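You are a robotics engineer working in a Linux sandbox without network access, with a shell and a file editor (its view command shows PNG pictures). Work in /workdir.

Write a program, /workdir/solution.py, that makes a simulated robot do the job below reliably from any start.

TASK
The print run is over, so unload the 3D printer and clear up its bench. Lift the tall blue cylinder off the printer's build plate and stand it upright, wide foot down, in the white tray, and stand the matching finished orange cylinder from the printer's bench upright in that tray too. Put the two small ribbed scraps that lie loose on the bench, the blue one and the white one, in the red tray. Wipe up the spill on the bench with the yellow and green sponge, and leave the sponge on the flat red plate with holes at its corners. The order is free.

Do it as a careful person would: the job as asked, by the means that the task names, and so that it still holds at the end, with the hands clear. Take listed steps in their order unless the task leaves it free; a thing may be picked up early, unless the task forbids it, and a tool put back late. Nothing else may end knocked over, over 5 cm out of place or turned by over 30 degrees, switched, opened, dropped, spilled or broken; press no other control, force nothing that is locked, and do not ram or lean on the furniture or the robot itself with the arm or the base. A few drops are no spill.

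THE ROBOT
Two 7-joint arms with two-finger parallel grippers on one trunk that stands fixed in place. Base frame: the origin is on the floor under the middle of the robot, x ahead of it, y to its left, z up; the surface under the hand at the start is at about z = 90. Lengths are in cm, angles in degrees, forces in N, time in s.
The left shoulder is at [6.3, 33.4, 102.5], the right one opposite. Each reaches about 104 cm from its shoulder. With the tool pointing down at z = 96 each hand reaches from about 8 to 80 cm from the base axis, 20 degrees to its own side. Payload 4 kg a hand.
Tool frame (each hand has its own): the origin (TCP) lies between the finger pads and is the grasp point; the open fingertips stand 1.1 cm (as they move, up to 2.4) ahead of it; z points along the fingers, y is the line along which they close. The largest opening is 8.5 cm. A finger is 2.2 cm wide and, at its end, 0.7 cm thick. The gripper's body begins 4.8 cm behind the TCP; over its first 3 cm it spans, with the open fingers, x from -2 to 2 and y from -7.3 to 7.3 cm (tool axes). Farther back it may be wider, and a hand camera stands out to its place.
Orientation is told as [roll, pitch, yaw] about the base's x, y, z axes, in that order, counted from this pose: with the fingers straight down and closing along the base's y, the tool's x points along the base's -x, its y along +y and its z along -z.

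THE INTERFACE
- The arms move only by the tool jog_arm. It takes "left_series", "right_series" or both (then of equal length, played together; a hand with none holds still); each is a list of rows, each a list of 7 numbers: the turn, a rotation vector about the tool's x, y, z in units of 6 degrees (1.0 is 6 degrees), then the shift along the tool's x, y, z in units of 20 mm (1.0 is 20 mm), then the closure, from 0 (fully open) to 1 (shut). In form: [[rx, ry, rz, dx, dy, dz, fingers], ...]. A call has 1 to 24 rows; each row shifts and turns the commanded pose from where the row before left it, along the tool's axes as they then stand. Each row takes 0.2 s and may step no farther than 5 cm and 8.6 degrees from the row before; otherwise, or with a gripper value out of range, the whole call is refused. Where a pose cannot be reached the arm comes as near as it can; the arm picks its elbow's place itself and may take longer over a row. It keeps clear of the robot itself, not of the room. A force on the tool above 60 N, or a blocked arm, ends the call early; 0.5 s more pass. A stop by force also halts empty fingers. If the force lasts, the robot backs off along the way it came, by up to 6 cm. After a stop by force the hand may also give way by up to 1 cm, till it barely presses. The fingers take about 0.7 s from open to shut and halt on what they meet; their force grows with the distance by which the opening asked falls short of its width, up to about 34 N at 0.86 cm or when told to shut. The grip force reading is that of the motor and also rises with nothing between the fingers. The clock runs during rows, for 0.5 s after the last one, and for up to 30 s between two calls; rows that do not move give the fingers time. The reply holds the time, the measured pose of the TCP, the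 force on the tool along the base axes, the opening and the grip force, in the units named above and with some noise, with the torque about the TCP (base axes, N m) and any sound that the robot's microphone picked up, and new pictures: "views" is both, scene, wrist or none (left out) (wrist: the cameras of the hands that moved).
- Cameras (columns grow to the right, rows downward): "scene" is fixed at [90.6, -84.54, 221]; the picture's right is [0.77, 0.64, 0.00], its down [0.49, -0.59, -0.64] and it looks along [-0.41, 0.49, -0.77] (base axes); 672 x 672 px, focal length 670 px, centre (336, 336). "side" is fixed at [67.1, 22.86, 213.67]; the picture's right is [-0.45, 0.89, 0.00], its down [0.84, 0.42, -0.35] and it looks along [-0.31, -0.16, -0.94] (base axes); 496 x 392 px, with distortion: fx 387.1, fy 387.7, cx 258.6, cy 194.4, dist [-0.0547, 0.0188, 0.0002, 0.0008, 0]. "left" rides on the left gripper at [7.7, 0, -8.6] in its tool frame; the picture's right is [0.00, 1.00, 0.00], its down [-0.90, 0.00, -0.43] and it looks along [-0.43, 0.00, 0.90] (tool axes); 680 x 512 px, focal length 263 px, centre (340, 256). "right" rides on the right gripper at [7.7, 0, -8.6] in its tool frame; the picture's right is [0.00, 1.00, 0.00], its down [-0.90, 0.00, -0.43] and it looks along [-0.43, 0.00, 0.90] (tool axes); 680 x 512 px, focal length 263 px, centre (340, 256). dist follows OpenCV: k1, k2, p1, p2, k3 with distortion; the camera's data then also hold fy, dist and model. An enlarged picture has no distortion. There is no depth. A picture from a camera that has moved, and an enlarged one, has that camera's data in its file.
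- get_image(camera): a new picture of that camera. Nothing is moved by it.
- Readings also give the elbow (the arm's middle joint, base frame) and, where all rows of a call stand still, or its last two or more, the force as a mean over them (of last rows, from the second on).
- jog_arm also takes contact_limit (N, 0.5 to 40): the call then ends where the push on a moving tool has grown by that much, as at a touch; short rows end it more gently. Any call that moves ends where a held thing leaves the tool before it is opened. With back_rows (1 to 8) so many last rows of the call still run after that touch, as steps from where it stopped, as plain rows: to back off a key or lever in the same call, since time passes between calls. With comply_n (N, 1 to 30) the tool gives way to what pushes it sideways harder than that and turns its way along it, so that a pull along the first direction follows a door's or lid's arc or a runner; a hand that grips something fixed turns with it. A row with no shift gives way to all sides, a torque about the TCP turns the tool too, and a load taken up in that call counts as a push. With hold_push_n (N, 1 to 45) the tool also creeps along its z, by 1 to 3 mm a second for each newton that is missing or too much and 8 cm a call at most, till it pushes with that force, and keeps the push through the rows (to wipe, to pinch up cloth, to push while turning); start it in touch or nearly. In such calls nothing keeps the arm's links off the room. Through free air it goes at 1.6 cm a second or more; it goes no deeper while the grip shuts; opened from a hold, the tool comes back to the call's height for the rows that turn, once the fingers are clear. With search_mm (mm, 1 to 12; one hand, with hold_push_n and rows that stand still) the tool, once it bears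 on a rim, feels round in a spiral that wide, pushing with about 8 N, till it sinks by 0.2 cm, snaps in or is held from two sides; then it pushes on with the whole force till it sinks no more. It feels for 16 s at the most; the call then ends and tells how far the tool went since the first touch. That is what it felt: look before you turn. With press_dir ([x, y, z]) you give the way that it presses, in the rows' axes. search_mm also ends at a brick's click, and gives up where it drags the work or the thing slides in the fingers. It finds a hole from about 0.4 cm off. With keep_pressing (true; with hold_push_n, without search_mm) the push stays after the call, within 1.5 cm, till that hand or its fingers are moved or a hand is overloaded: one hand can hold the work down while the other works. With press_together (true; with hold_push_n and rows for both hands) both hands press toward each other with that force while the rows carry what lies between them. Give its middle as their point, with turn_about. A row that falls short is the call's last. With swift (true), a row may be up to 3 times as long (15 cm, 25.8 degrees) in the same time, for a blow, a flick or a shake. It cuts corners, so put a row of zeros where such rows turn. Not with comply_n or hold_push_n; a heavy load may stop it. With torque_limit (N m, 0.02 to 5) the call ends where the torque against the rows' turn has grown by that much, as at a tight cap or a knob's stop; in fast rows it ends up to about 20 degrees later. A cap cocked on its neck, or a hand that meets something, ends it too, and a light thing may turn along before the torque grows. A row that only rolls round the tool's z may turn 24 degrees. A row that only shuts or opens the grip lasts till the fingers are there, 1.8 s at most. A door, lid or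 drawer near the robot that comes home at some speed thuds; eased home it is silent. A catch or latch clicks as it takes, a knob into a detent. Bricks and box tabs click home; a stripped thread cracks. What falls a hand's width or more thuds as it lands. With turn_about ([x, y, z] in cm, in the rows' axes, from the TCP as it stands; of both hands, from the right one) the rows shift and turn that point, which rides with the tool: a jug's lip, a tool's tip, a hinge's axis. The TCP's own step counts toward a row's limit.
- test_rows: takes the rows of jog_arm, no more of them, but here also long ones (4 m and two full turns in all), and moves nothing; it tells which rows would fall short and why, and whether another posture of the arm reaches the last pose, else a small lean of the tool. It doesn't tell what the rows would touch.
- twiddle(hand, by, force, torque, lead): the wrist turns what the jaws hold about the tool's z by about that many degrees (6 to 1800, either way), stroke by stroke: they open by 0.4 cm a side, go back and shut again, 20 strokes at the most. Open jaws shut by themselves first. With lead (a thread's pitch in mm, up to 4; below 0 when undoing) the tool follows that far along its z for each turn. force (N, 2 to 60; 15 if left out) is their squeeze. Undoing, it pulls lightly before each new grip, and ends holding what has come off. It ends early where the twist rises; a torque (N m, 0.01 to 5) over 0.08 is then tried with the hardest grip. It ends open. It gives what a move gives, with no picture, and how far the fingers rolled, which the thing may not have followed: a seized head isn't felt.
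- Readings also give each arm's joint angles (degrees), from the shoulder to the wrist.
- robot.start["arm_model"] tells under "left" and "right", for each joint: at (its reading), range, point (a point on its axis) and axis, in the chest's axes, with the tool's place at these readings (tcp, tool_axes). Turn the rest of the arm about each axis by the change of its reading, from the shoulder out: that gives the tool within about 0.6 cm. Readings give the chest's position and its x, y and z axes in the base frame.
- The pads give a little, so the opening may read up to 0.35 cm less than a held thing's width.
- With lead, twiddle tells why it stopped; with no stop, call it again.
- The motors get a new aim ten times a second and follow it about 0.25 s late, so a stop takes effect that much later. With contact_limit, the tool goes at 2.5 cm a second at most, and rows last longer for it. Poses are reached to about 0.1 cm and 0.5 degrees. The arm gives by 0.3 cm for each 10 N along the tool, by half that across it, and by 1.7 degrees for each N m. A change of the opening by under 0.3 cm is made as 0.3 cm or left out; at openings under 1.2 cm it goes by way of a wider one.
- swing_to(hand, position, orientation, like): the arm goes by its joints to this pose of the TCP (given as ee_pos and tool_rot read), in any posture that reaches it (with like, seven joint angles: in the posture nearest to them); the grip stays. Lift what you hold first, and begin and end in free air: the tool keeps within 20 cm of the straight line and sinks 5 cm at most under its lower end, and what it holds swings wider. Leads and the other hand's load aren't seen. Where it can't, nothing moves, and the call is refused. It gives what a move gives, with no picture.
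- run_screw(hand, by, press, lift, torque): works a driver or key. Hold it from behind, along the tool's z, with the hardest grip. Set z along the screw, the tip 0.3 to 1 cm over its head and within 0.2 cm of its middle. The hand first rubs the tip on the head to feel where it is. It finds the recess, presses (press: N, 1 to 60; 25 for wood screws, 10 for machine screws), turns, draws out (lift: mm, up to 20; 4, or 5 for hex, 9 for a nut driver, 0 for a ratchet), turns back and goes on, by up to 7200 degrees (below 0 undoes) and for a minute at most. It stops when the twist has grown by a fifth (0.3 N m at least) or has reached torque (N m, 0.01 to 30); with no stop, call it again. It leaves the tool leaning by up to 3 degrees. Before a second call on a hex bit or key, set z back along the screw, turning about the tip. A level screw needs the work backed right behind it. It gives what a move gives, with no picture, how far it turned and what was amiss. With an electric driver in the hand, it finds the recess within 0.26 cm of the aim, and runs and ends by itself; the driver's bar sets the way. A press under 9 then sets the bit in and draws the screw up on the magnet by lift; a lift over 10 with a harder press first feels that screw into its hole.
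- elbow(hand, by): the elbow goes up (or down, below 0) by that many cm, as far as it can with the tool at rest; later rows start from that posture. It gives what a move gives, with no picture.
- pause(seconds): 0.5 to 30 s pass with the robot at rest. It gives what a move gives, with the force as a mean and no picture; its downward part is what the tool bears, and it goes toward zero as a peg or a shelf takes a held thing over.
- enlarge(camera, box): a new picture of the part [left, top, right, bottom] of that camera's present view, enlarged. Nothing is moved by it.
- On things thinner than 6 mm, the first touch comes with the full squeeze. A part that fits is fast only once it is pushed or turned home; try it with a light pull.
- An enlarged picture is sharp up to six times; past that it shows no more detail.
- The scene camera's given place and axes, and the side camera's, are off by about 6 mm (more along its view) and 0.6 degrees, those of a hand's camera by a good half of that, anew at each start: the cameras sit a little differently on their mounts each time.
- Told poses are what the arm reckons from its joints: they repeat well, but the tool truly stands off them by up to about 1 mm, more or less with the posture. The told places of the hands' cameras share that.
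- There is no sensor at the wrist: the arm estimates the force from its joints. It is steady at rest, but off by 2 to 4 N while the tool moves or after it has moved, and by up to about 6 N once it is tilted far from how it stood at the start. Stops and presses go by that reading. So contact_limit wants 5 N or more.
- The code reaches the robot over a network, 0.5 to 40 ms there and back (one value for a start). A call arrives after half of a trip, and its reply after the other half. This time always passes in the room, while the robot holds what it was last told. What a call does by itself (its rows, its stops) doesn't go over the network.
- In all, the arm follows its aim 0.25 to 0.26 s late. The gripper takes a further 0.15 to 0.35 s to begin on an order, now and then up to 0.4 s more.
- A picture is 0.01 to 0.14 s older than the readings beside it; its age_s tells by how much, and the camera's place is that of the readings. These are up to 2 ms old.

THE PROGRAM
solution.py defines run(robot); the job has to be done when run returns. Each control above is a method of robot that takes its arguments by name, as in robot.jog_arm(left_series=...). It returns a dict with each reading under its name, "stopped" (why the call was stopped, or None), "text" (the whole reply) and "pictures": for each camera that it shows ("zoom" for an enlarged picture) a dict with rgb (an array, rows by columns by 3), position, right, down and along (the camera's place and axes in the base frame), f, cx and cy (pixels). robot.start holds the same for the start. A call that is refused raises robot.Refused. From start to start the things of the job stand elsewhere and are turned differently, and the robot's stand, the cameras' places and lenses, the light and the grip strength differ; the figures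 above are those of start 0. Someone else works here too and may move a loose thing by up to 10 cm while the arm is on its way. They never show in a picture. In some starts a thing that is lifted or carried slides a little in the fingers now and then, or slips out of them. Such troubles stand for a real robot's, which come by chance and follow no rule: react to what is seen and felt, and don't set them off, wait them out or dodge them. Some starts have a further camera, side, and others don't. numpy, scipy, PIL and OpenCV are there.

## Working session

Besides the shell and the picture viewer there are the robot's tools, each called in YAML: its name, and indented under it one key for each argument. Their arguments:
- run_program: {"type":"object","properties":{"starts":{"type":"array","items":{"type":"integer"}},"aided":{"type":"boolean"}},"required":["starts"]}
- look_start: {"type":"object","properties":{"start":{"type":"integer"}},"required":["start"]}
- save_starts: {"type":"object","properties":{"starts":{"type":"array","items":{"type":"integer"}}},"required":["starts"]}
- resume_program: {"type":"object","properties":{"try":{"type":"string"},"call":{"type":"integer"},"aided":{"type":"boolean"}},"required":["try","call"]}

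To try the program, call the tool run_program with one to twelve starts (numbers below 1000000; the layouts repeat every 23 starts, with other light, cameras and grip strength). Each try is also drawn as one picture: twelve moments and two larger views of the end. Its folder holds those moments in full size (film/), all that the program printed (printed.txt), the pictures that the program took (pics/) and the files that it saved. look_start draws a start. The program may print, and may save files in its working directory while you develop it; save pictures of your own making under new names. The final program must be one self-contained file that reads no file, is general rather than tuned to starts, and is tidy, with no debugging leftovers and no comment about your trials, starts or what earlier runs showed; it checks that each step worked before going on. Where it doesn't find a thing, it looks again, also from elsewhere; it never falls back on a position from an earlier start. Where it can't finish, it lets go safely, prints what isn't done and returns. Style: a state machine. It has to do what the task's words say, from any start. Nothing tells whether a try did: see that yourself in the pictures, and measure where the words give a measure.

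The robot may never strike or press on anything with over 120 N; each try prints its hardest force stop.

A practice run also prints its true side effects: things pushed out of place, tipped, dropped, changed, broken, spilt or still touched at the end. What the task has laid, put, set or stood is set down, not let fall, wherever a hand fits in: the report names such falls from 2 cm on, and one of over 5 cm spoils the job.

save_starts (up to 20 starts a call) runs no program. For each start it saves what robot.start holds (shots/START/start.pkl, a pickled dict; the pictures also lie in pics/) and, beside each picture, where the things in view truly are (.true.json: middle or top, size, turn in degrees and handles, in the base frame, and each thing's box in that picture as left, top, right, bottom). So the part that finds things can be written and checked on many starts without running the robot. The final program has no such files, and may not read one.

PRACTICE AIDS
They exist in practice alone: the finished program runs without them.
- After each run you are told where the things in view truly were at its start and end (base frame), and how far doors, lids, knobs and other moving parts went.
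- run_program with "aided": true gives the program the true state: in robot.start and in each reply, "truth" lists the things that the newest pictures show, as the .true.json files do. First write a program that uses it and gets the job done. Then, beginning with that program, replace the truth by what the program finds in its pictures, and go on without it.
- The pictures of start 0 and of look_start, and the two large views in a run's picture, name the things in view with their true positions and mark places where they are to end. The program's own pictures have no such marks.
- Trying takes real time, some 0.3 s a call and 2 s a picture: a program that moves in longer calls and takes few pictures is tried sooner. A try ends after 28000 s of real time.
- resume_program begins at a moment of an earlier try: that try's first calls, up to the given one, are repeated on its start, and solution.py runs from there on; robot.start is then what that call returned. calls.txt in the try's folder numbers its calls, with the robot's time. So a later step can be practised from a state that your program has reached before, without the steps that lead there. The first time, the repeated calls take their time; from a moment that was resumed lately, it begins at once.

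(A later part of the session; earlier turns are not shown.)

```bash
cd /workdir; mkdir -p dev; cat > dev/summ.py <<'E'
import json,glob,pickle,sys
for s in range(23):
    d=pickle.load(open(f'shots/{s}/start.pkl','rb'))
    T={}
    for f in glob.glob(f'shots/{s}/pics/*.true.json'):
        for t in json.load(open(f))['things']:
            T[(t['name'],tuple(t.get('centre',t.get('top'))))]=t
    print('==',s,list(d['pictures']),d['left_ee_pos'],d['right_ee_pos'],d['chest position'],d['pictures']['scene']['position'],d['pictures']['scene']['f'])
    for k in sorted(T):
        t=T[k]
        if 'button' in k[0] and 'print b' not in k[0]: continue
        print('   ',k[0],k[1],t.get('size'),t.get('yaw'),t.get('tilt'),t.get('foot_top_z'),t.get('axis',''),t.get('corners',''))
E
python3 dev/summ.py
```

```text
== 0 ['scene', 'right', 'left', 'side'] [35.95, 10.95, 119.35] [32.58, -18.82, 122.96] [0.0, 0.01, 102.48] [ 90.6  -84.54 221.  ] 669.7
    blue cylinder (78.3, 2.7, 106.1) [6.2, 6.2, 13.6] -92.0 0 [99.3, 112.9]  
    cable chain (60.5, 8.7, 122.9) None None None None [0.0, 1.0, 0.0] 
    finished parts tray (25.1, -17.7, 90.3) [22.4, 14.4] 103.0 None None  
    printed base plate (35.1, 44.5, 90.9) [12.0, 8.5, 1.8] -138.0 0 [90.0, 91.8]  
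    printed cylinder (20.2, -58.3, 96.8) [6.2, 6.2, 13.6] 55.0 0 [90.0, 103.6]  
    printer print button (56.9, -22.1, 105.2) None None None None [1.0, 0.0, 0.0] 
    scrap tray (42.4, 14.5, 91.7) [15.0, 13.0, 3.5] -9.0 0 [90.0, 93.5]  
    sponge (23.3, 24.7, 91.6) None None None None  [[27.3, 21.1, 91.7], [25.1, 29.8, 92.9], [19.3, 28.3, 90.3], [21.5, 19.6, 90.3]]
    support scrap (33.9, -52.3, 90.5) [2.9, 2.1, 0.9] 146.0 0 [90.0, 90.9]  
    support scrap (42.5, 18.4, 90.9) [3.2, 2.5, 0.9] 55.0 0 [90.4, 91.3]  
    support scrap (45.9, 10.5, 90.9) [2.7, 2.3, 1.0] 101.0 0 [90.4, 91.4]  
    support scrap (46.0, -19.8, 90.5) [2.7, 2.0, 0.9] 108.0 0 [90.0, 90.9]  
== 1 ['scene', 'right', 'left', 'side'] [35.68, 11.85, 119.37] [37.72, -26.37, 119.35] [-0.02, 0.01, 102.48] [ 61.37  67.85 219.72] 910.9
    blue cylinder (83.3, 2.7, 106.1) [6.2, 6.2, 13.6] -92.0 0 [99.3, 112.9]  
    cable chain (65.5, 8.7, 122.9) None None None None [0.0, 1.0, 0.0] 
    finished parts tray (32.5, -16.3, 90.3) [22.4, 14.4] 131.0 None None  
    printed base plate (46.7, 24.5, 90.9) [12.0, 8.5, 1.8] -177.0 0 [90.0, 91.8]  
    printed cylinder (35.2, -48.6, 96.8) [6.2, 6.2, 13.6] -73.0 0 [90.0, 103.6]  
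    printer print button (61.9, -22.1, 105.2) None None None None [1.0, 0.0, 0.0] 
    scrap tray (45.0, 7.0, 91.7) [15.0, 13.0, 3.5] -90.0 0 [90.0, 93.5]  
    sponge (27.1, 20.7, 91.6) None None None None  [[30.1, 16.2, 90.3], [30.1, 25.2, 90.3], [24.1, 25.1, 90.3], [24.1, 16.2, 91.7]]
    support scrap (26.5, -35.9, 90.5) [2.9, 2.1, 0.9] -110.0 0 [90.0, 90.9]  
    support scrap (41.6, 2.9, 90.9) [2.7, 2.3, 1.0] 20.0 0 [90.4, 91.4]  
    support scrap (56.0, -11.7, 90.5) [2.7, 2.0, 0.9] 65.0 0 [90.0, 90.9]  
== 2 ['scene', 'right', 'left', 'side'] [35.21, 13.22, 119.34] [33.73, -16.8, 122.34] [-0.01, -0.0, 102.49] [-57.28 114.65 201.47] 923.2
    blue cylinder (83.3, 7.7, 106.1) [6.2, 6.2, 13.6] -92.0 0 [99.3, 112.9]  
    cable chain (65.5, 13.7, 122.9) None None None None [0.0, 1.0, 0.0] 
    finished parts tray (31.8, -21.3, 90.3) [22.4, 14.4] 178.0 None None  
    finished parts tray (31.8, -21.3, 91.5) [24.0, 16.0, 3.0] 178.0 0 [90.0, 93.0]  
    printed base plate (42.2, 40.8, 90.9) [12.0, 8.5, 1.8] 2.0 0 [90.0, 91.8]  
    printed cylinder (32.2, -51.9, 96.8) [6.2, 6.2, 13.6] -179.0 0 [90.0, 103.6]  
    printer print button (61.9, -17.1, 105.2) None None None None [1.0, 0.0, 0.0] 
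    scrap tray (42.7, 9.4, 91.7) [15.0, 13.0, 3.5] -1.0 0 [90.0, 93.5]  
    sponge (28.3, 39.2, 91.6) None None None None  [[31.6, 35.0, 90.3], [31.0, 43.9, 91.7], [25.0, 43.4, 90.3], [25.7, 34.5, 90.3]]
    support scrap (24.4, -40.3, 90.5) [2.9, 2.1, 0.9] 162.0 0 [90.0, 90.9]  
    support scrap (42.2, 13.3, 90.9) [3.2, 2.5, 0.9] 63.0 0 [90.4, 91.3]  
    support scrap (46.8, 6.0, 90.9) [2.7, 2.3, 1.0] 109.0 0 [90.4, 91.4]  
    support scrap (59.5, -3.9, 90.5) [2.7, 2.0, 0.9] -30.0 0 [90.0, 90.9]  
== 3 ['scene', 'right', 'left', 'side'] [33.81, 16.41, 119.38] [35.59, -12.21, 119.34] [0.0, -0.0, 102.48] [ 72.17  51.17 198.98] 665.9
    blue cylinder (83.3, 7.7, 106.1) [6.2, 6.2, 13.6] -92.0 0 [99.3, 112.9]  
    cable chain (65.5, 13.7, 122.9) None None None None [0.0, 1.0, 0.0] 
    finished parts tray (29.7, -14.8, 90.3) [22.4, 14.4] 74.0 None None  
    finished parts tray (29.7, -14.8, 91.5) [24.0, 16.0, 3.0] 74.0 0 [90.0, 93.0]  
    printed base plate (44.0, 31.0, 90.9) [12.0, 8.5, 1.8] -90.0 0 [90.0, 91.8]  
    printed cylinder (24.2, -46.2, 96.8) [6.2, 6.2, 13.6] -143.0 0 [90.0, 103.6]  
    printer print button (61.9, -17.1, 105.2) None None None None [1.0, 0.0, 0.0] 
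    scrap tray (47.3, 14.9, 91.7) [15.0, 13.0, 3.5] 86.0 0 [90.0, 93.5]  
    sponge (30.9, 39.3, 91.6) None None None None  [[35.8, 41.5, 90.3], [30.7, 44.7, 90.3], [26.0, 37.1, 91.7], [31.1, 33.9, 90.3]]
    support scrap (42.8, -46.8, 90.5) [2.9, 2.1, 0.9] 64.0 0 [90.0, 90.9]  
    support scrap (43.4, 14.6, 90.9) [3.2, 2.5, 0.9] 150.0 0 [90.4, 91.3]  
    support scrap (57.9, 16.1, 90.5) [2.7, 2.0, 0.9] -19.0 0 [90.0, 90.9]  
== 4 ['scene', 'right', 'left', 'side'] [35.43, 29.33, 119.31] [36.67, -8.32, 119.32] [-0.01, -0.0, 102.49] [ 55.71 130.41 177.68] 814.0
    blue cylinder (88.3, 12.7, 106.1) [6.2, 6.2, 13.6] -92.0 0 [99.3, 112.9]  
    finished parts tray (46.8, -11.3, 90.3) [22.4, 14.4] 176.0 None None  
    finished parts tray (46.8, -11.3, 91.5) [24.0, 16.0, 3.0] 176.0 0 [90.0, 93.0]  
    printed base plate (39.7, 51.8, 90.9) [12.0, 8.5, 1.8] 74.0 0 [90.0, 91.8]  
    printed cylinder (43.4, -27.4, 96.8) [6.2, 6.2, 13.6] 173.0 0 [90.0, 103.6]  
    printer print button (66.9, -12.1, 105.2) None None None None [1.0, 0.0, 0.0] 
    scrap tray (53.0, 15.0, 91.7) [15.0, 13.0, 3.5] 94.0 0 [90.0, 93.5]  
    sponge (31.5, 33.1, 91.6) None None None None  [[36.9, 33.7, 90.3], [28.9, 37.8, 90.3], [26.1, 32.5, 91.7], [34.1, 28.4, 92.9]]
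    support scrap (29.7, -17.5, 90.5) [2.9, 2.1, 0.9] -50.0 0 [90.0, 90.9]  
    support scrap (49.2, 14.2, 90.9) [3.2, 2.5, 0.9] 158.0 0 [90.4, 91.3]  
    support scrap (63.5, 24.1, 90.5) [2.7, 2.0, 0.9] 58.0 0 [90.0, 90.9]  
== 5 ['scene', 'right', 'left', 'side'] [35.31, 12.89, 119.36] [35.23, -13.16, 119.36] [0.0, -0.0, 102.47] [ 99.74  77.79 213.6 ] 773.9
    blue cylinder (83.3, 7.7, 106.1) [6.2, 6.2, 13.6] -92.0 0 [99.3, 112.9]  
    cable chain (65.5, 13.7, 122.9) None None None None [0.0, 1.0, 0.0] 
    finished parts tray (35.8, -13.4, 90.3) [22.4, 14.4] -161.0 None None  
    finished parts tray (35.8, -13.4, 91.5) [24.0, 16.0, 3.0] -161.0 0 [90.0, 93.0]  
    printed base plate (37.7, 26.7, 90.9) [12.0, 8.5, 1.8] 77.0 0 [90.0, 91.8]  
    printed cylinder (44.3, -48.0, 96.8) [6.2, 6.2, 13.6] -13.0 0 [90.0, 103.6]  
    printer print button (61.9, -17.1, 105.2) None None None None [1.0, 0.0, 0.0] 
    scrap tray (45.3, 9.8, 91.7) [15.0, 13.0, 3.5] 76.0 0 [90.0, 93.5]  
    sponge (30.2, 43.1, 91.6) None None None None  [[35.2, 45.2, 92.9], [30.2, 48.5, 90.3], [25.2, 41.0, 90.3], [30.2, 37.7, 91.7]]
    support scrap (33.4, 1.0, 90.5) [2.7, 2.0, 0.9] 159.0 0 [90.0, 90.9]  
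    support scrap (34.6, -28.5, 90.5) [2.9, 2.1, 0.9] 101.0 0 [90.0, 90.9]  
    support scrap (41.4, 10.2, 90.9) [3.2, 2.5, 0.9] 140.0 0 [90.4, 91.3]  
    support scrap (49.5, 13.0, 90.9) [2.7, 2.3, 1.0] -174.0 0 [90.4, 91.4]  
== 6 ['scene', 'right', 'left', 'side'] [31.24, 21.0, 123.34] [34.96, -13.84, 119.36] [-0.01, 0.01, 102.47] [100.56 -99.9  201.03] 639.7
    blue cylinder (83.3, 12.7, 106.1) [6.2, 6.2, 13.6] -92.0 0 [99.3, 112.9]  
    finished parts tray (33.3, -6.9, 90.3) [22.4, 14.4] -2.0 None None  
    finished parts tray (33.3, -6.9, 91.5) [24.0, 16.0, 3.0] -2.0 0 [90.0, 93.0]  
    printed base plate (41.1, 47.7, 90.9) [12.0, 8.5, 1.8] 114.0 0 [90.0, 91.8]  
    printed cylinder (24.6, -48.8, 96.8) [6.2, 6.2, 13.6] -63.0 0 [90.0, 103.6]  
    printer print button (61.9, -12.1, 105.2) None None None None [1.0, 0.0, 0.0] 
    scrap tray (45.3, 21.9, 91.7) [15.0, 13.0, 3.5] -153.0 0 [90.0, 93.5]  
    sponge (23.0, 41.1, 91.6) None None None None  [[26.9, 44.8, 90.3], [21.1, 46.1, 91.7], [19.1, 37.4, 92.9], [24.9, 36.1, 90.3]]
    support scrap (32.4, -51.7, 90.5) [2.9, 2.1, 0.9] -107.0 0 [90.0, 90.9]  
    support scrap (49.7, 0.3, 90.5) [2.7, 2.0, 0.9] -5.0 0 [90.0, 90.9]  
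== 7 ['scene', 'right', 'left', 'side'] [31.89, 19.85, 119.4] [36.17, -10.44, 119.35] [0.0, -0.01, 102.48] [112.38 -99.38 180.07] 674.2
    blue cylinder (83.3, 7.7, 106.1) [6.2, 6.2, 13.6] -92.0 0 [99.3, 112.9]  
    finished parts tray (34.6, -17.2, 90.3) [22.4, 14.4] -157.0 None None  
    finished parts tray (34.6, -17.2, 91.5) [24.0, 16.0, 3.0] -157.0 0 [90.0, 93.0]  
    printed base plate (36.4, 39.0, 90.9) [12.0, 8.5, 1.8] -24.0 0 [90.0, 91.8]  
    printed cylinder (26.0, -41.5, 96.8) [6.2, 6.2, 13.6] -30.0 0 [90.0, 103.6]  
    printer print button (61.9, -17.1, 105.2) None None None None [1.0, 0.0, 0.0] 
    scrap tray (45.6, 14.8, 91.7) [15.0, 13.0, 3.5] -12.0 0 [90.0, 93.5]  
    sponge (23.5, 42.3, 91.6) None None None None  [[27.4, 46.0, 90.3], [21.6, 47.3, 91.7], [19.6, 38.6, 92.9], [25.4, 37.3, 90.3]]
    support scrap (42.2, 1.2, 90.5) [2.7, 2.0, 0.9] -144.0 0 [90.0, 90.9]  
    support scrap (45.9, 18.7, 90.9) [3.2, 2.5, 0.9] 52.0 0 [90.4, 91.3]  
    support scrap (48.3, -37.2, 90.5) [2.9, 2.1, 0.9] -35.0 0 [90.0, 90.9]  
== 8 ['scene', 'right', 'left', 'side'] [35.16, 13.32, 123.43] [34.77, -14.42, 119.39] [-0.01, 0.01, 102.47] [  3.5   71.72 225.94] 860.5
    blue cylinder (78.3, 7.7, 106.1) [6.2, 6.2, 13.6] -92.0 0 [99.3, 112.9]  
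    cable chain (60.5, 13.7, 122.9) None None None None [0.0, 1.0, 0.0] 
    finished parts tray (30.1, -14.1, 90.3) [22.4, 14.4] 144.0 None None  
    finished parts tray (30.1, -14.1, 91.5) [24.0, 16.0, 3.0] 144.0 0 [90.0, 93.0]  
    printed base plate (38.0, 29.6, 90.9) [12.0, 8.5, 1.8] -10.0 0 [90.0, 91.8]  
    printed cylinder (32.1, -56.6, 96.8) [6.2, 6.2, 13.6] 14.0 0 [90.0, 103.6]  
    printer print button (56.9, -17.1, 105.2) None None None None [1.0, 0.0, 0.0] 
    scrap tray (39.0, 15.0, 91.7) [15.0, 13.0, 3.5] 168.0 0 [90.0, 93.5]  
    sponge (30.1, 44.0, 91.6) None None None None  [[35.4, 43.3, 92.9], [32.8, 48.6, 90.3], [24.8, 44.7, 90.3], [27.4, 39.3, 91.7]]
    support scrap (25.5, -49.3, 90.5) [2.9, 2.1, 0.9] 138.0 0 [90.0, 90.9]  
    support scrap (52.2, -2.1, 90.5) [2.7, 2.0, 0.9] 170.0 0 [90.0, 90.9]  
== 9 ['scene', 'right', 'left', 'side'] [36.1, 10.48, 121.46] [32.77, -18.48, 119.3] [0.01, -0.01, 102.48] [113.15 -80.17 211.31] 768.8
    blue cylinder (83.3, 2.7, 106.1) [6.2, 6.2, 13.6] -92.0 0 [99.3, 112.9]  
    cable chain (65.5, 8.7, 122.9) None None None None [0.0, 1.0, 0.0] 
    finished parts tray (32.3, -14.1, 90.3) [22.4, 14.4] -90.0 None None  
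    finished parts tray (32.3, -14.1, 91.5) [24.0, 16.0, 3.0] -90.0 0 [90.0, 93.0]  
    printed base plate (39.8, 25.3, 90.9) [12.0, 8.5, 1.8] -169.0 0 [90.0, 91.8]  
    printed cylinder (30.2, -47.8, 96.8) [6.2, 6.2, 13.6] 16.0 0 [90.0, 103.6]  
    printer print button (61.9, -22.1, 105.2) None None None None [1.0, 0.0, 0.0] 
    scrap tray (45.0, 7.0, 91.7) [15.0, 13.0, 3.5] -90.0 0 [90.0, 93.5]  
    sponge (26.3, 39.1, 91.6) None None None None  [[31.6, 39.8, 90.3], [23.7, 43.8, 91.7], [21.0, 38.4, 90.3], [29.0, 34.4, 90.3]]
    support scrap (41.6, 2.9, 90.9) [2.7, 2.3, 1.0] 20.0 0 [90.4, 91.4]  
    support scrap (41.9, -48.4, 90.5) [2.9, 2.1, 0.9] 21.0 0 [90.0, 90.9]  
    support scrap (46.1, -28.2, 90.5) [2.7, 2.0, 0.9] -47.0 0 [90.0, 90.9]  
    support scrap (48.9, 7.5, 90.9) [3.2, 2.5, 0.9] -26.0 0 [90.4, 91.3]  
== 10 ['scene', 'right', 'left', 'side'] [36.53, 9.03, 119.33] [30.06, -22.64, 126.24] [0.01, -0.0, 102.49] [ 95.99  83.52 206.95] 731.6
    blue cylinder (78.3, 2.7, 106.1) [6.2, 6.2, 13.6] -92.0 0 [99.3, 112.9]  
    cable chain (60.5, 8.7, 122.9) None None None None [0.0, 1.0, 0.0] 
    finished parts tray (36.9, -21.3, 90.3) [22.4, 14.4] 1.0 None None  
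    foam glue dabber (51.5, 27.5, 92.5) None None None None  [[52.9, 27.1, 91.6], [51.9, 28.9, 92.1], [50.1, 27.9, 92.1], [51.1, 26.1, 91.6]]
    printed base plate (37.5, 24.0, 90.9) [12.0, 8.5, 1.8] -6.0 0 [90.0, 91.8]  
    printed cylinder (20.0, -48.1, 96.8) [6.2, 6.2, 13.6] -173.0 0 [90.0, 103.6]  
    printer gantry (67.3, 1.4, 121.9) None None None None [0.0, 0.0, -1.0] 
    printer print button (56.9, -22.1, 105.2) None None None None [1.0, 0.0, 0.0] 
    scrap tray (39.9, 9.9, 91.7) [15.0, 13.0, 3.5] -12.0 0 [90.0, 93.5]  
    sponge (22.8, 36.6, 91.6) None None None None  [[28.0, 38.0, 90.3], [19.5, 40.8, 90.3], [17.6, 35.1, 90.3], [26.1, 32.4, 92.9]]
    support scrap (25.2, -62.0, 90.5) [2.9, 2.1, 0.9] 167.0 0 [90.0, 90.9]  
    support scrap (29.4, -8.1, 90.5) [2.7, 2.0, 0.9] -106.0 0 [90.0, 90.9]  
    support scrap (40.2, 13.8, 90.9) [3.2, 2.5, 0.9] 52.0 0 [90.4, 91.3]  
    support scrap (43.2, 5.8, 90.9) [2.7, 2.3, 1.0] 98.0 0 [90.4, 91.4]  
== 11 ['scene', 'right', 'left', 'side'] [35.65, 12.08, 119.36] [33.92, -16.32, 119.37] [0.01, -0.01, 102.49] [109.3   57.13 214.21] 923.2
    blue cylinder (78.3, 7.7, 106.1) [6.2, 6.2, 13.6] -92.0 0 [99.3, 112.9]  
    cable chain (60.5, 13.7, 122.9) None None None None [0.0, 1.0, 0.0] 
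    finished parts tray (27.7, -12.4, 90.3) [22.4, 14.4] 42.0 None None  
    printed base plate (38.8, 32.8, 90.9) [12.0, 8.5, 1.8] 89.0 0 [90.0, 91.8]  
    printed cylinder (24.4, -48.4, 96.8) [6.2, 6.2, 13.6] -9.0 0 [90.0, 103.6]  
    printer print button (56.9, -17.1, 105.2) None None None None [1.0, 0.0, 0.0] 
    scrap tray (40.0, 13.1, 91.7) [15.0, 13.0, 3.5] -126.0 0 [90.0, 93.5]  
    sponge (28.0, 35.3, 91.6) None None None None  [[31.7, 39.2, 92.9], [25.8, 40.2, 90.3], [24.3, 31.3, 90.3], [30.2, 30.4, 90.3]]
    support scrap (29.7, -39.3, 90.5) [2.9, 2.1, 0.9] -98.0 0 [90.0, 90.9]  
    support scrap (34.8, 11.8, 90.9) [2.7, 2.3, 1.0] -16.0 0 [90.4, 91.4]  
    support scrap (55.7, -5.7, 90.5) [2.7, 2.0, 0.9] 85.0 0 [90.0, 90.9]  
== 12 ['scene', 'right', 'left', 'side'] [35.71, 11.87, 119.35] [34.47, -15.03, 119.37] [0.02, -0.02, 102.48] [  99.33 -153.57  200.67] 923.2
    blue cylinder (83.3, 7.7, 106.1) [6.2, 6.2, 13.6] -92.0 0 [99.3, 112.9]  
    cable chain (65.5, 13.7, 122.9) None None None None [0.0, 1.0, 0.0] 
    finished parts tray (39.2, -13.6, 90.3) [22.4, 14.4] -87.0 None None  
    finished parts tray (39.2, -13.6, 91.5) [24.0, 16.0, 3.0] -87.0 0 [90.0, 93.0]  
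    printed base plate (42.4, 35.8, 90.9) [12.0, 8.5, 1.8] 79.0 0 [90.0, 91.8]  
    printed cylinder (34.5, -37.9, 96.8) [6.2, 6.2, 13.6] -64.0 0 [90.0, 103.6]  
    printer print button (61.9, -17.1, 105.2) None None None None [1.0, 0.0, 0.0] 
    scrap tray (45.4, 16.3, 91.7) [15.0, 13.0, 3.5] -174.0 0 [90.0, 93.5]  
    sponge (28.9, 37.4, 91.6) None None None None  [[34.1, 38.7, 91.7], [25.7, 41.7, 90.3], [23.7, 36.0, 91.7], [32.2, 33.1, 92.9]]
    support scrap (27.4, -53.6, 90.5) [2.9, 2.1, 0.9] 122.0 0 [90.0, 90.9]  
    support scrap (40.9, 19.2, 90.9) [2.7, 2.3, 1.0] -64.0 0 [90.4, 91.4]  
    support scrap (46.3, 12.5, 90.9) [3.2, 2.5, 0.9] -110.0 0 [90.4, 91.3]  
    support scrap (54.8, -3.1, 90.5) [2.7, 2.0, 0.9] 132.0 0 [90.0, 90.9]  
== 13 ['scene', 'right', 'left', 'side'] [34.74, 14.38, 119.37] [34.67, -14.57, 119.36] [0.02, -0.0, 102.49] [ 98.11  71.35 220.62] 787.0
    blue cylinder (83.3, 7.7, 106.1) [6.2, 6.2, 13.6] -92.0 0 [99.3, 112.9]  
    cable chain (65.5, 13.7, 122.9) None None None None [0.0, 1.0, 0.0] 
    finished parts tray (44.8, -16.2, 90.3) [22.4, 14.4] -12.0 None None  
    finished parts tray (44.8, -16.2, 91.5) [24.0, 16.0, 3.0] -12.0 0 [90.0, 93.0]  
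    printed base plate (44.0, 31.0, 90.9) [12.0, 8.5, 1.8] -90.0 0 [90.0, 91.8]  
    printed cylinder (31.2, -46.1, 96.8) [6.2, 6.2, 13.6] -176.0 0 [90.0, 103.6]  
    printer print button (61.9, -17.1, 105.2) None None None None [1.0, 0.0, 0.0] 
    scrap tray (46.1, 12.7, 91.7) [15.0, 13.0, 3.5] -171.0 0 [90.0, 93.5]  
    sponge (29.7, 44.0, 91.6) None None None None  [[34.0, 40.8, 90.3], [31.1, 49.2, 91.7], [25.4, 47.2, 90.3], [28.4, 38.8, 90.3]]
    support scrap (41.5, 15.4, 90.9) [2.7, 2.3, 1.0] -61.0 0 [90.4, 91.4]  
    support scrap (43.5, -41.2, 90.5) [2.9, 2.1, 0.9] -60.0 0 [90.0, 90.9]  
    support scrap (44.0, -1.2, 90.5) [2.7, 2.0, 0.9] 123.0 0 [90.0, 90.9]  
    support scrap (47.2, 9.0, 90.9) [3.2, 2.5, 0.9] -107.0 0 [90.4, 91.3]  
== 14 ['scene', 'right', 'left', 'side'] [31.63, 20.26, 122.22] [36.04, -10.73, 119.35] [0.0, -0.01, 102.48] [ 15.85  83.9  232.14] 909.8
    blue cylinder (78.3, 12.7, 106.1) [6.2, 6.2, 13.6] -92.0 0 [99.3, 112.9]  
    cable chain (60.5, 18.7, 122.9) None None None None [0.0, 1.0, 0.0] 
    finished parts tray (24.1, -7.2, 90.3) [22.4, 14.4] -67.0 None None  
    printed base plate (35.9, 34.3, 90.9) [12.0, 8.5, 1.8] 11.0 0 [90.0, 91.8]  
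    printed cylinder (17.7, -47.9, 96.8) [6.2, 6.2, 13.6] -172.0 0 [90.0, 103.6]  
    printer print button (56.9, -12.1, 105.2) None None None None [1.0, 0.0, 0.0] 
    scrap tray (39.2, 18.9, 91.7) [15.0, 13.0, 3.5] 87.0 0 [90.0, 93.5]  
    sponge (27.5, 49.0, 91.6) None None None None  [[31.5, 52.6, 91.7], [25.7, 54.1, 90.3], [23.5, 45.4, 90.3], [29.3, 43.9, 90.3]]
    support scrap (27.1, -41.3, 90.5) [2.9, 2.1, 0.9] -33.0 0 [90.0, 90.9]  
    support scrap (51.3, -6.0, 90.5) [2.7, 2.0, 0.9] 101.0 0 [90.0, 90.9]  
== 15 ['scene', 'right', 'left', 'side'] [37.34, 50.15, 112.58] [39.74, -41.93, 115.97] [0.02, -0.02, 102.47] [-54.53 105.25 214.26] 923.2
    blue cylinder (88.3, 12.7, 106.1) [6.2, 6.2, 13.6] -92.0 0 [99.3, 112.9]  
    finished parts tray (39.5, -11.8, 90.3) [22.4, 14.4] 155.0 None None  
    foam glue dabber (61.5, 37.5, 92.5) None None None None  [[62.9, 37.1, 91.6], [61.9, 38.9, 92.1], [60.1, 37.9, 92.1], [61.1, 36.1, 91.6]]
    memory stick (60.0, -29.2, 93.0) [1.8, 0.8, 5.2] -90.0 0 [90.4, 95.6]  
    memory stick (60.0, -25.8, 93.0) [1.8, 0.8, 5.2] -90.0 0 [90.4, 95.6]  
    open glue pot (57.0, 43.5, 90.9) [4.6, 4.6, 1.8] -90.0 0 [90.0, 91.8]  
    printed base plate (51.0, 55.7, 90.9) [12.0, 8.5, 1.8] 22.0 0 [90.0, 91.8]  
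    printed cylinder (38.6, -48.5, 96.8) [6.2, 6.2, 13.6] -79.0 0 [90.0, 103.6]  
    sanding block (60.5, 69.0, 91.5) [11.0, 6.2, 3.0] -32.0 0 [90.0, 93.0]  
    scrap tray (48.0, 27.0, 91.7) [15.0, 13.0, 3.5] 94.0 0 [90.0, 93.5]  
    sponge (31.3, 46.9, 91.6) None None None None  [[36.3, 49.0, 90.3], [27.5, 50.7, 91.7], [26.3, 44.8, 90.3], [35.1, 43.1, 90.3]]
    stick rack (60.0, -27.5, 90.7) [6.4, 3.2, 1.4] -90.0 0 [90.0, 91.4]  
    support scrap (44.2, 26.2, 90.9) [3.2, 2.5, 0.9] 158.0 0 [90.4, 91.3]  
    support scrap (51.1, 31.3, 90.9) [2.7, 2.3, 1.0] -156.0 0 [90.4, 91.4]  
    support scrap (53.5, -37.9, 90.5) [2.9, 2.1, 0.9] 53.0 0 [90.0, 90.9]  
    support scrap (65.6, -4.1, 90.5) [2.7, 2.0, 0.9] -101.0 0 [90.0, 90.9]  
== 16 ['scene', 'right', 'left', 'side'] [35.43, 12.6, 119.35] [34.92, -13.94, 119.37] [0.01, -0.01, 102.49] [ 83.6  106.32 181.03] 799.1
    blue cylinder (88.3, 7.7, 106.1) [6.2, 6.2, 13.6] -92.0 0 [99.3, 112.9]  
    cable chain (70.5, 13.7, 122.9) None None None None [0.0, 1.0, 0.0] 
    finished parts tray (31.7, -16.9, 90.3) [22.4, 14.4] -90.0 None None  
    finished parts tray (31.7, -16.9, 91.5) [24.0, 16.0, 3.0] -90.0 0 [90.0, 93.0]  
    printed base plate (45.5, 32.5, 90.9) [12.0, 8.5, 1.8] -19.0 0 [90.0, 91.8]  
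    printed cylinder (50.6, -32.4, 96.8) [6.2, 6.2, 13.6] 166.0 0 [90.0, 103.6]  
    printer print button (66.9, -17.1, 105.2) None None None None [1.0, 0.0, 0.0] 
    scrap tray (50.1, 15.6, 91.7) [15.0, 13.0, 3.5] -61.0 0 [90.0, 93.5]  
    sponge (31.7, 31.1, 91.6) None None None None  [[36.7, 29.2, 90.3], [31.6, 36.5, 90.3], [26.7, 33.0, 91.7], [31.8, 25.7, 92.9]]
    support scrap (48.8, 0.6, 90.5) [2.7, 2.0, 0.9] 93.0 0 [90.0, 90.9]  
    support scrap (49.2, 10.4, 90.9) [2.7, 2.3, 1.0] 49.0 0 [90.4, 91.4]  
    support scrap (52.6, -45.8, 90.5) [2.9, 2.1, 0.9] 41.0 0 [90.0, 90.9]  
    support scrap (53.2, 17.9, 90.9) [3.2, 2.5, 0.9] 3.0 0 [90.4, 91.3]  
== 17 ['scene', 'right', 'left', 'side'] [36.64, 27.8, 119.33] [45.86, -3.11, 119.32] [-0.01, -0.0, 102.48] [ 15.86  82.87 228.47] 923.2
    blue cylinder (83.3, 17.7, 106.1) [6.2, 6.2, 13.6] -92.0 0 [99.3, 112.9]  
    finished parts tray (30.3, -4.7, 90.3) [22.4, 14.4] 138.0 None None  
    printed base plate (42.7, 37.9, 90.9) [12.0, 8.5, 1.8] 26.0 0 [90.0, 91.8]  
    printed cylinder (22.6, -38.6, 96.8) [6.2, 6.2, 13.6] -96.0 0 [90.0, 103.6]  
    printer print button (61.9, -7.1, 105.2) None None None None [1.0, 0.0, 0.0] 
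    scrap tray (43.7, 22.8, 91.7) [15.0, 13.0, 3.5] 7.0 0 [90.0, 93.5]  
    sponge (26.4, 45.9, 91.6) None None None None  [[30.9, 43.0, 91.7], [30.8, 49.0, 90.3], [21.9, 48.8, 90.3], [22.0, 42.8, 90.3]]
    support scrap (29.0, -21.8, 90.5) [2.9, 2.1, 0.9] 34.0 0 [90.0, 90.9]  
    support scrap (61.3, 7.1, 90.5) [2.7, 2.0, 0.9] 140.0 0 [90.0, 90.9]  
== 18 ['scene', 'right', 'left', 'side'] [33.8, 16.43, 119.33] [36.03, -10.81, 123.26] [-0.0, -0.0, 102.48] [110.32  75.43 210.16] 814.2
    blue cylinder (78.3, 7.7, 106.1) [6.2, 6.2, 13.6] -92.0 0 [99.3, 112.9]  
    cable chain (60.5, 13.7, 122.9) None None None None [0.0, 1.0, 0.0] 
    finished parts tray (23.2, -10.9, 90.3) [22.4, 14.4] -72.0 None None  
    printed base plate (34.8, 52.8, 90.9) [12.0, 8.5, 1.8] 79.0 0 [90.0, 91.8]  
    printed cylinder (31.6, -48.3, 96.8) [6.2, 6.2, 13.6] 66.0 0 [90.0, 103.6]  
    printer print button (56.9, -17.1, 105.2) None None None None [1.0, 0.0, 0.0] 
    scrap tray (40.8, 16.1, 91.7) [15.0, 13.0, 3.5] 170.0 0 [90.0, 93.5]  
    sponge (19.0, 36.9, 91.6) None None None None  [[24.2, 35.5, 90.3], [18.3, 42.2, 92.9], [13.8, 38.3, 92.9], [19.7, 31.6, 90.3]]
    support scrap (19.0, -52.0, 90.5) [2.9, 2.1, 0.9] -117.0 0 [90.0, 90.9]  
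    support scrap (37.3, 20.1, 90.9) [2.7, 2.3, 1.0] -80.0 0 [90.4, 91.4]  
    support scrap (40.7, 12.2, 90.9) [3.2, 2.5, 0.9] -126.0 0 [90.4, 91.3]  
    support scrap (48.0, -8.1, 90.5) [2.7, 2.0, 0.9] -151.0 0 [90.0, 90.9]  
== 19 ['scene', 'right', 'left', 'side'] [45.87, -2.98, 119.32] [31.77, -44.12, 119.38] [0.0, 0.0, 102.47] [ -24.51 -109.18  167.96] 577.5
    blue cylinder (78.3, -37.3, 106.1) [6.2, 6.2, 13.6] -92.0 0 [99.3, 112.9]  
    cable chain (60.5, -31.3, 122.9) None None None None [0.0, 1.0, 0.0] 
    finished parts tray (25.8, -58.5, 90.3) [22.4, 14.4] 153.0 None None  
    finished parts tray (25.8, -58.5, 91.5) [24.0, 16.0, 3.0] 153.0 0 [90.0, 93.0]  
    foam glue dabber (51.5, -12.5, 92.5) None None None None  [[52.9, -12.9, 91.6], [51.9, -11.1, 92.1], [50.1, -12.1, 92.1], [51.1, -13.9, 91.6]]
    laptop lid (68.4, 5.4, 102.2) None None None None [0.0, -1.0, 0.0] 
    open glue pot (47.0, -6.5, 90.9) [4.6, 4.6, 1.8] -90.0 0 [90.0, 91.8]  
    printed base plate (36.0, -11.8, 90.9) [12.0, 8.5, 1.8] 92.0 0 [90.0, 91.8]  
    printed cylinder (18.0, -85.0, 96.8) [6.2, 6.2, 13.6] -161.0 0 [90.0, 103.6]  
    printer print button (56.9, -62.1, 105.2) None None None None [1.0, 0.0, 0.0] 
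    scrap tray (40.9, -32.6, 91.7) [15.0, 13.0, 3.5] -20.0 0 [90.0, 93.5]  
    sponge (24.7, -4.2, 91.6) None None None None  [[30.0, -5.1, 91.7], [27.6, 0.4, 90.3], [19.4, -3.3, 90.3], [21.8, -8.8, 90.3]]
    support scrap (37.4, -96.3, 90.5) [2.9, 2.1, 0.9] -129.0 0 [90.0, 90.9]  
    support scrap (41.7, -28.8, 90.9) [3.2, 2.5, 0.9] 44.0 0 [90.4, 91.3]  
    support scrap (43.6, -37.2, 90.9) [2.7, 2.3, 1.0] 90.0 0 [90.4, 91.4]  
    support scrap (54.7, -60.1, 90.5) [2.7, 2.0, 0.9] -74.0 0 [90.0, 90.9]  
== 20 ['scene', 'right', 'left', 'side'] [38.32, 25.41, 119.34] [36.87, -7.55, 119.34] [-0.0, -0.0, 102.5] [ 43.98 -82.49 171.07] 666.0
    blue cylinder (78.3, 12.7, 106.1) [6.2, 6.2, 13.6] -92.0 0 [99.3, 112.9]  
    cable chain (60.5, 18.7, 122.9) None None None None [0.0, 1.0, 0.0] 
    finished parts tray (34.7, -9.3, 90.3) [22.4, 14.4] -177.0 None None  
    printed base plate (36.2, 38.4, 90.9) [12.0, 8.5, 1.8] -80.0 0 [90.0, 91.8]  
    printed cylinder (36.7, -31.2, 96.8) [6.2, 6.2, 13.6] 60.0 0 [90.0, 103.6]  
    printer print button (56.9, -12.1, 105.2) None None None None [1.0, 0.0, 0.0] 
    scrap tray (40.7, 13.9, 91.7) [15.0, 13.0, 3.5] -167.0 0 [90.0, 93.5]  
    sponge (21.8, 40.0, 91.6) None None None None  [[27.2, 39.4, 90.3], [20.3, 45.2, 90.3], [16.5, 40.6, 91.7], [23.3, 34.8, 92.9]]
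    support scrap (30.8, -43.6, 90.5) [2.9, 2.1, 0.9] 135.0 0 [90.0, 90.9]  
    support scrap (53.5, -0.4, 90.5) [2.7, 2.0, 0.9] 167.0 0 [90.0, 90.9]  
== 21 ['scene', 'right', 'left', 'side'] [34.57, 14.65, 119.35] [34.72, -14.41, 119.36] [0.01, 0.02, 102.48] [ 113.84 -140.27  204.57] 923.2
    blue cylinder (88.3, 7.7, 106.1) [6.2, 6.2, 13.6] -92.0 0 [99.3, 112.9]  
    cable chain (70.5, 13.7, 122.9) None None None None [0.0, 1.0, 0.0] 
    finished parts tray (38.4, -15.1, 90.3) [22.4, 14.4] -172.0 None None  
    finished parts tray (38.4, -15.1, 91.5) [24.0, 16.0, 3.0] -172.0 0 [90.0, 93.0]  
    printed base plate (44.6, 28.3, 90.9) [12.0, 8.5, 1.8] -81.0 0 [90.0, 91.8]  
    printed cylinder (49.7, -42.3, 96.8) [6.2, 6.2, 13.6] -145.0 0 [90.0, 103.6]  
    printer print button (66.9, -17.1, 105.2) None None None None [1.0, 0.0, 0.0] 
    scrap tray (51.9, 8.9, 91.7) [15.0, 13.0, 3.5] 1.0 0 [90.0, 93.5]  
    sponge (29.3, 28.8, 91.6) None None None None  [[34.7, 29.0, 91.7], [27.0, 33.7, 92.9], [23.9, 28.6, 91.7], [31.6, 23.9, 90.3]]
    support scrap (50.7, -27.9, 90.5) [2.9, 2.1, 0.9] 154.0 0 [90.0, 90.9]  
    support scrap (51.3, 12.7, 90.9) [3.2, 2.5, 0.9] 65.0 0 [90.4, 91.3]  
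    support scrap (60.7, -13.9, 90.5) [2.7, 2.0, 0.9] 30.0 0 [90.0, 90.9]  
== 22 ['scene', 'right', 'left', 'side'] [36.62, 8.62, 119.32] [33.77, -16.62, 119.42] [0.0, -0.0, 102.48] [ 94.6  -74.38 172.8 ] 523.4
    blue cylinder (78.3, 7.7, 106.1) [6.2, 6.2, 13.6] -92.0 0 [99.3, 112.9]  
    cable chain (60.5, 13.7, 122.9) None None None None [0.0, 1.0, 0.0] 
    finished parts tray (34.8, -13.7, 90.3) [22.4, 14.4] 0.0 None None  
    finished parts tray (34.8, -13.7, 91.5) [24.0, 16.0, 3.0] 0.0 0 [90.0, 93.0]  
    printed base plate (30.7, 51.2, 90.9) [12.0, 8.5, 1.8] -125.0 0 [90.0, 91.8]  
    printed cylinder (32.0, -50.1, 96.8) [6.2, 6.2, 13.6] 97.0 0 [90.0, 103.6]  
    printer print button (56.9, -17.1, 105.2) None None None None [1.0, 0.0, 0.0] 
    scrap tray (40.0, 12.0, 91.7) [15.0, 13.0, 3.5] -90.0 0 [90.0, 93.5]  
    sponge (23.5, 33.2, 91.6) None None None None  [[28.9, 33.2, 91.7], [25.5, 38.2, 90.3], [18.1, 33.1, 90.3], [21.5, 28.2, 90.3]]
    support scrap (23.8, -59.5, 90.5) [2.9, 2.1, 0.9] -127.0 0 [90.0, 90.9]  
    support scrap (36.6, 7.9, 90.9) [2.7, 2.3, 1.0] 20.0 0 [90.4, 91.4]  
    support scrap (50.7, -21.0, 90.5) [2.7, 2.0, 0.9] -136.0 0 [90.0, 90.9]  
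```

```bash
cd /workdir; cat > dev/mont.py <<'E'
import pickle,sys,numpy as np,cv2
cam=sys.argv[1]; out=sys.argv[2]; ss=[int(a) for a in sys.argv[3:]]
ims=[]
for s in ss:
    d=pickle.load(open(f'shots/{s}/start.pkl','rb'))
    im=d['pictures'][cam]['rgb'][:,:,::-1].copy()
    cv2.putText(im,str(s),(10,30),0,1,(0,255,255),2)
    ims.append(im)
n=3
while len(ims)%n: ims.append(np.zeros_like(ims[0]))
cv2.imwrite(out,np.vstack([np.hstack(ims[i:i+n]) for i in range(0,len(ims),n)]))
E
python3 dev/mont.py scene dev/m1.png 0 1 2 3 4 5; python3 dev/mont.py scene dev/m2.png 6 7 8 9 10 11;python3 dev/mont.py scene dev/m3.png 12 13 14 15 16 17;python3 dev/mont.py scene dev/m4.png 18 19 20 21 22
```

```text
(no output)
```

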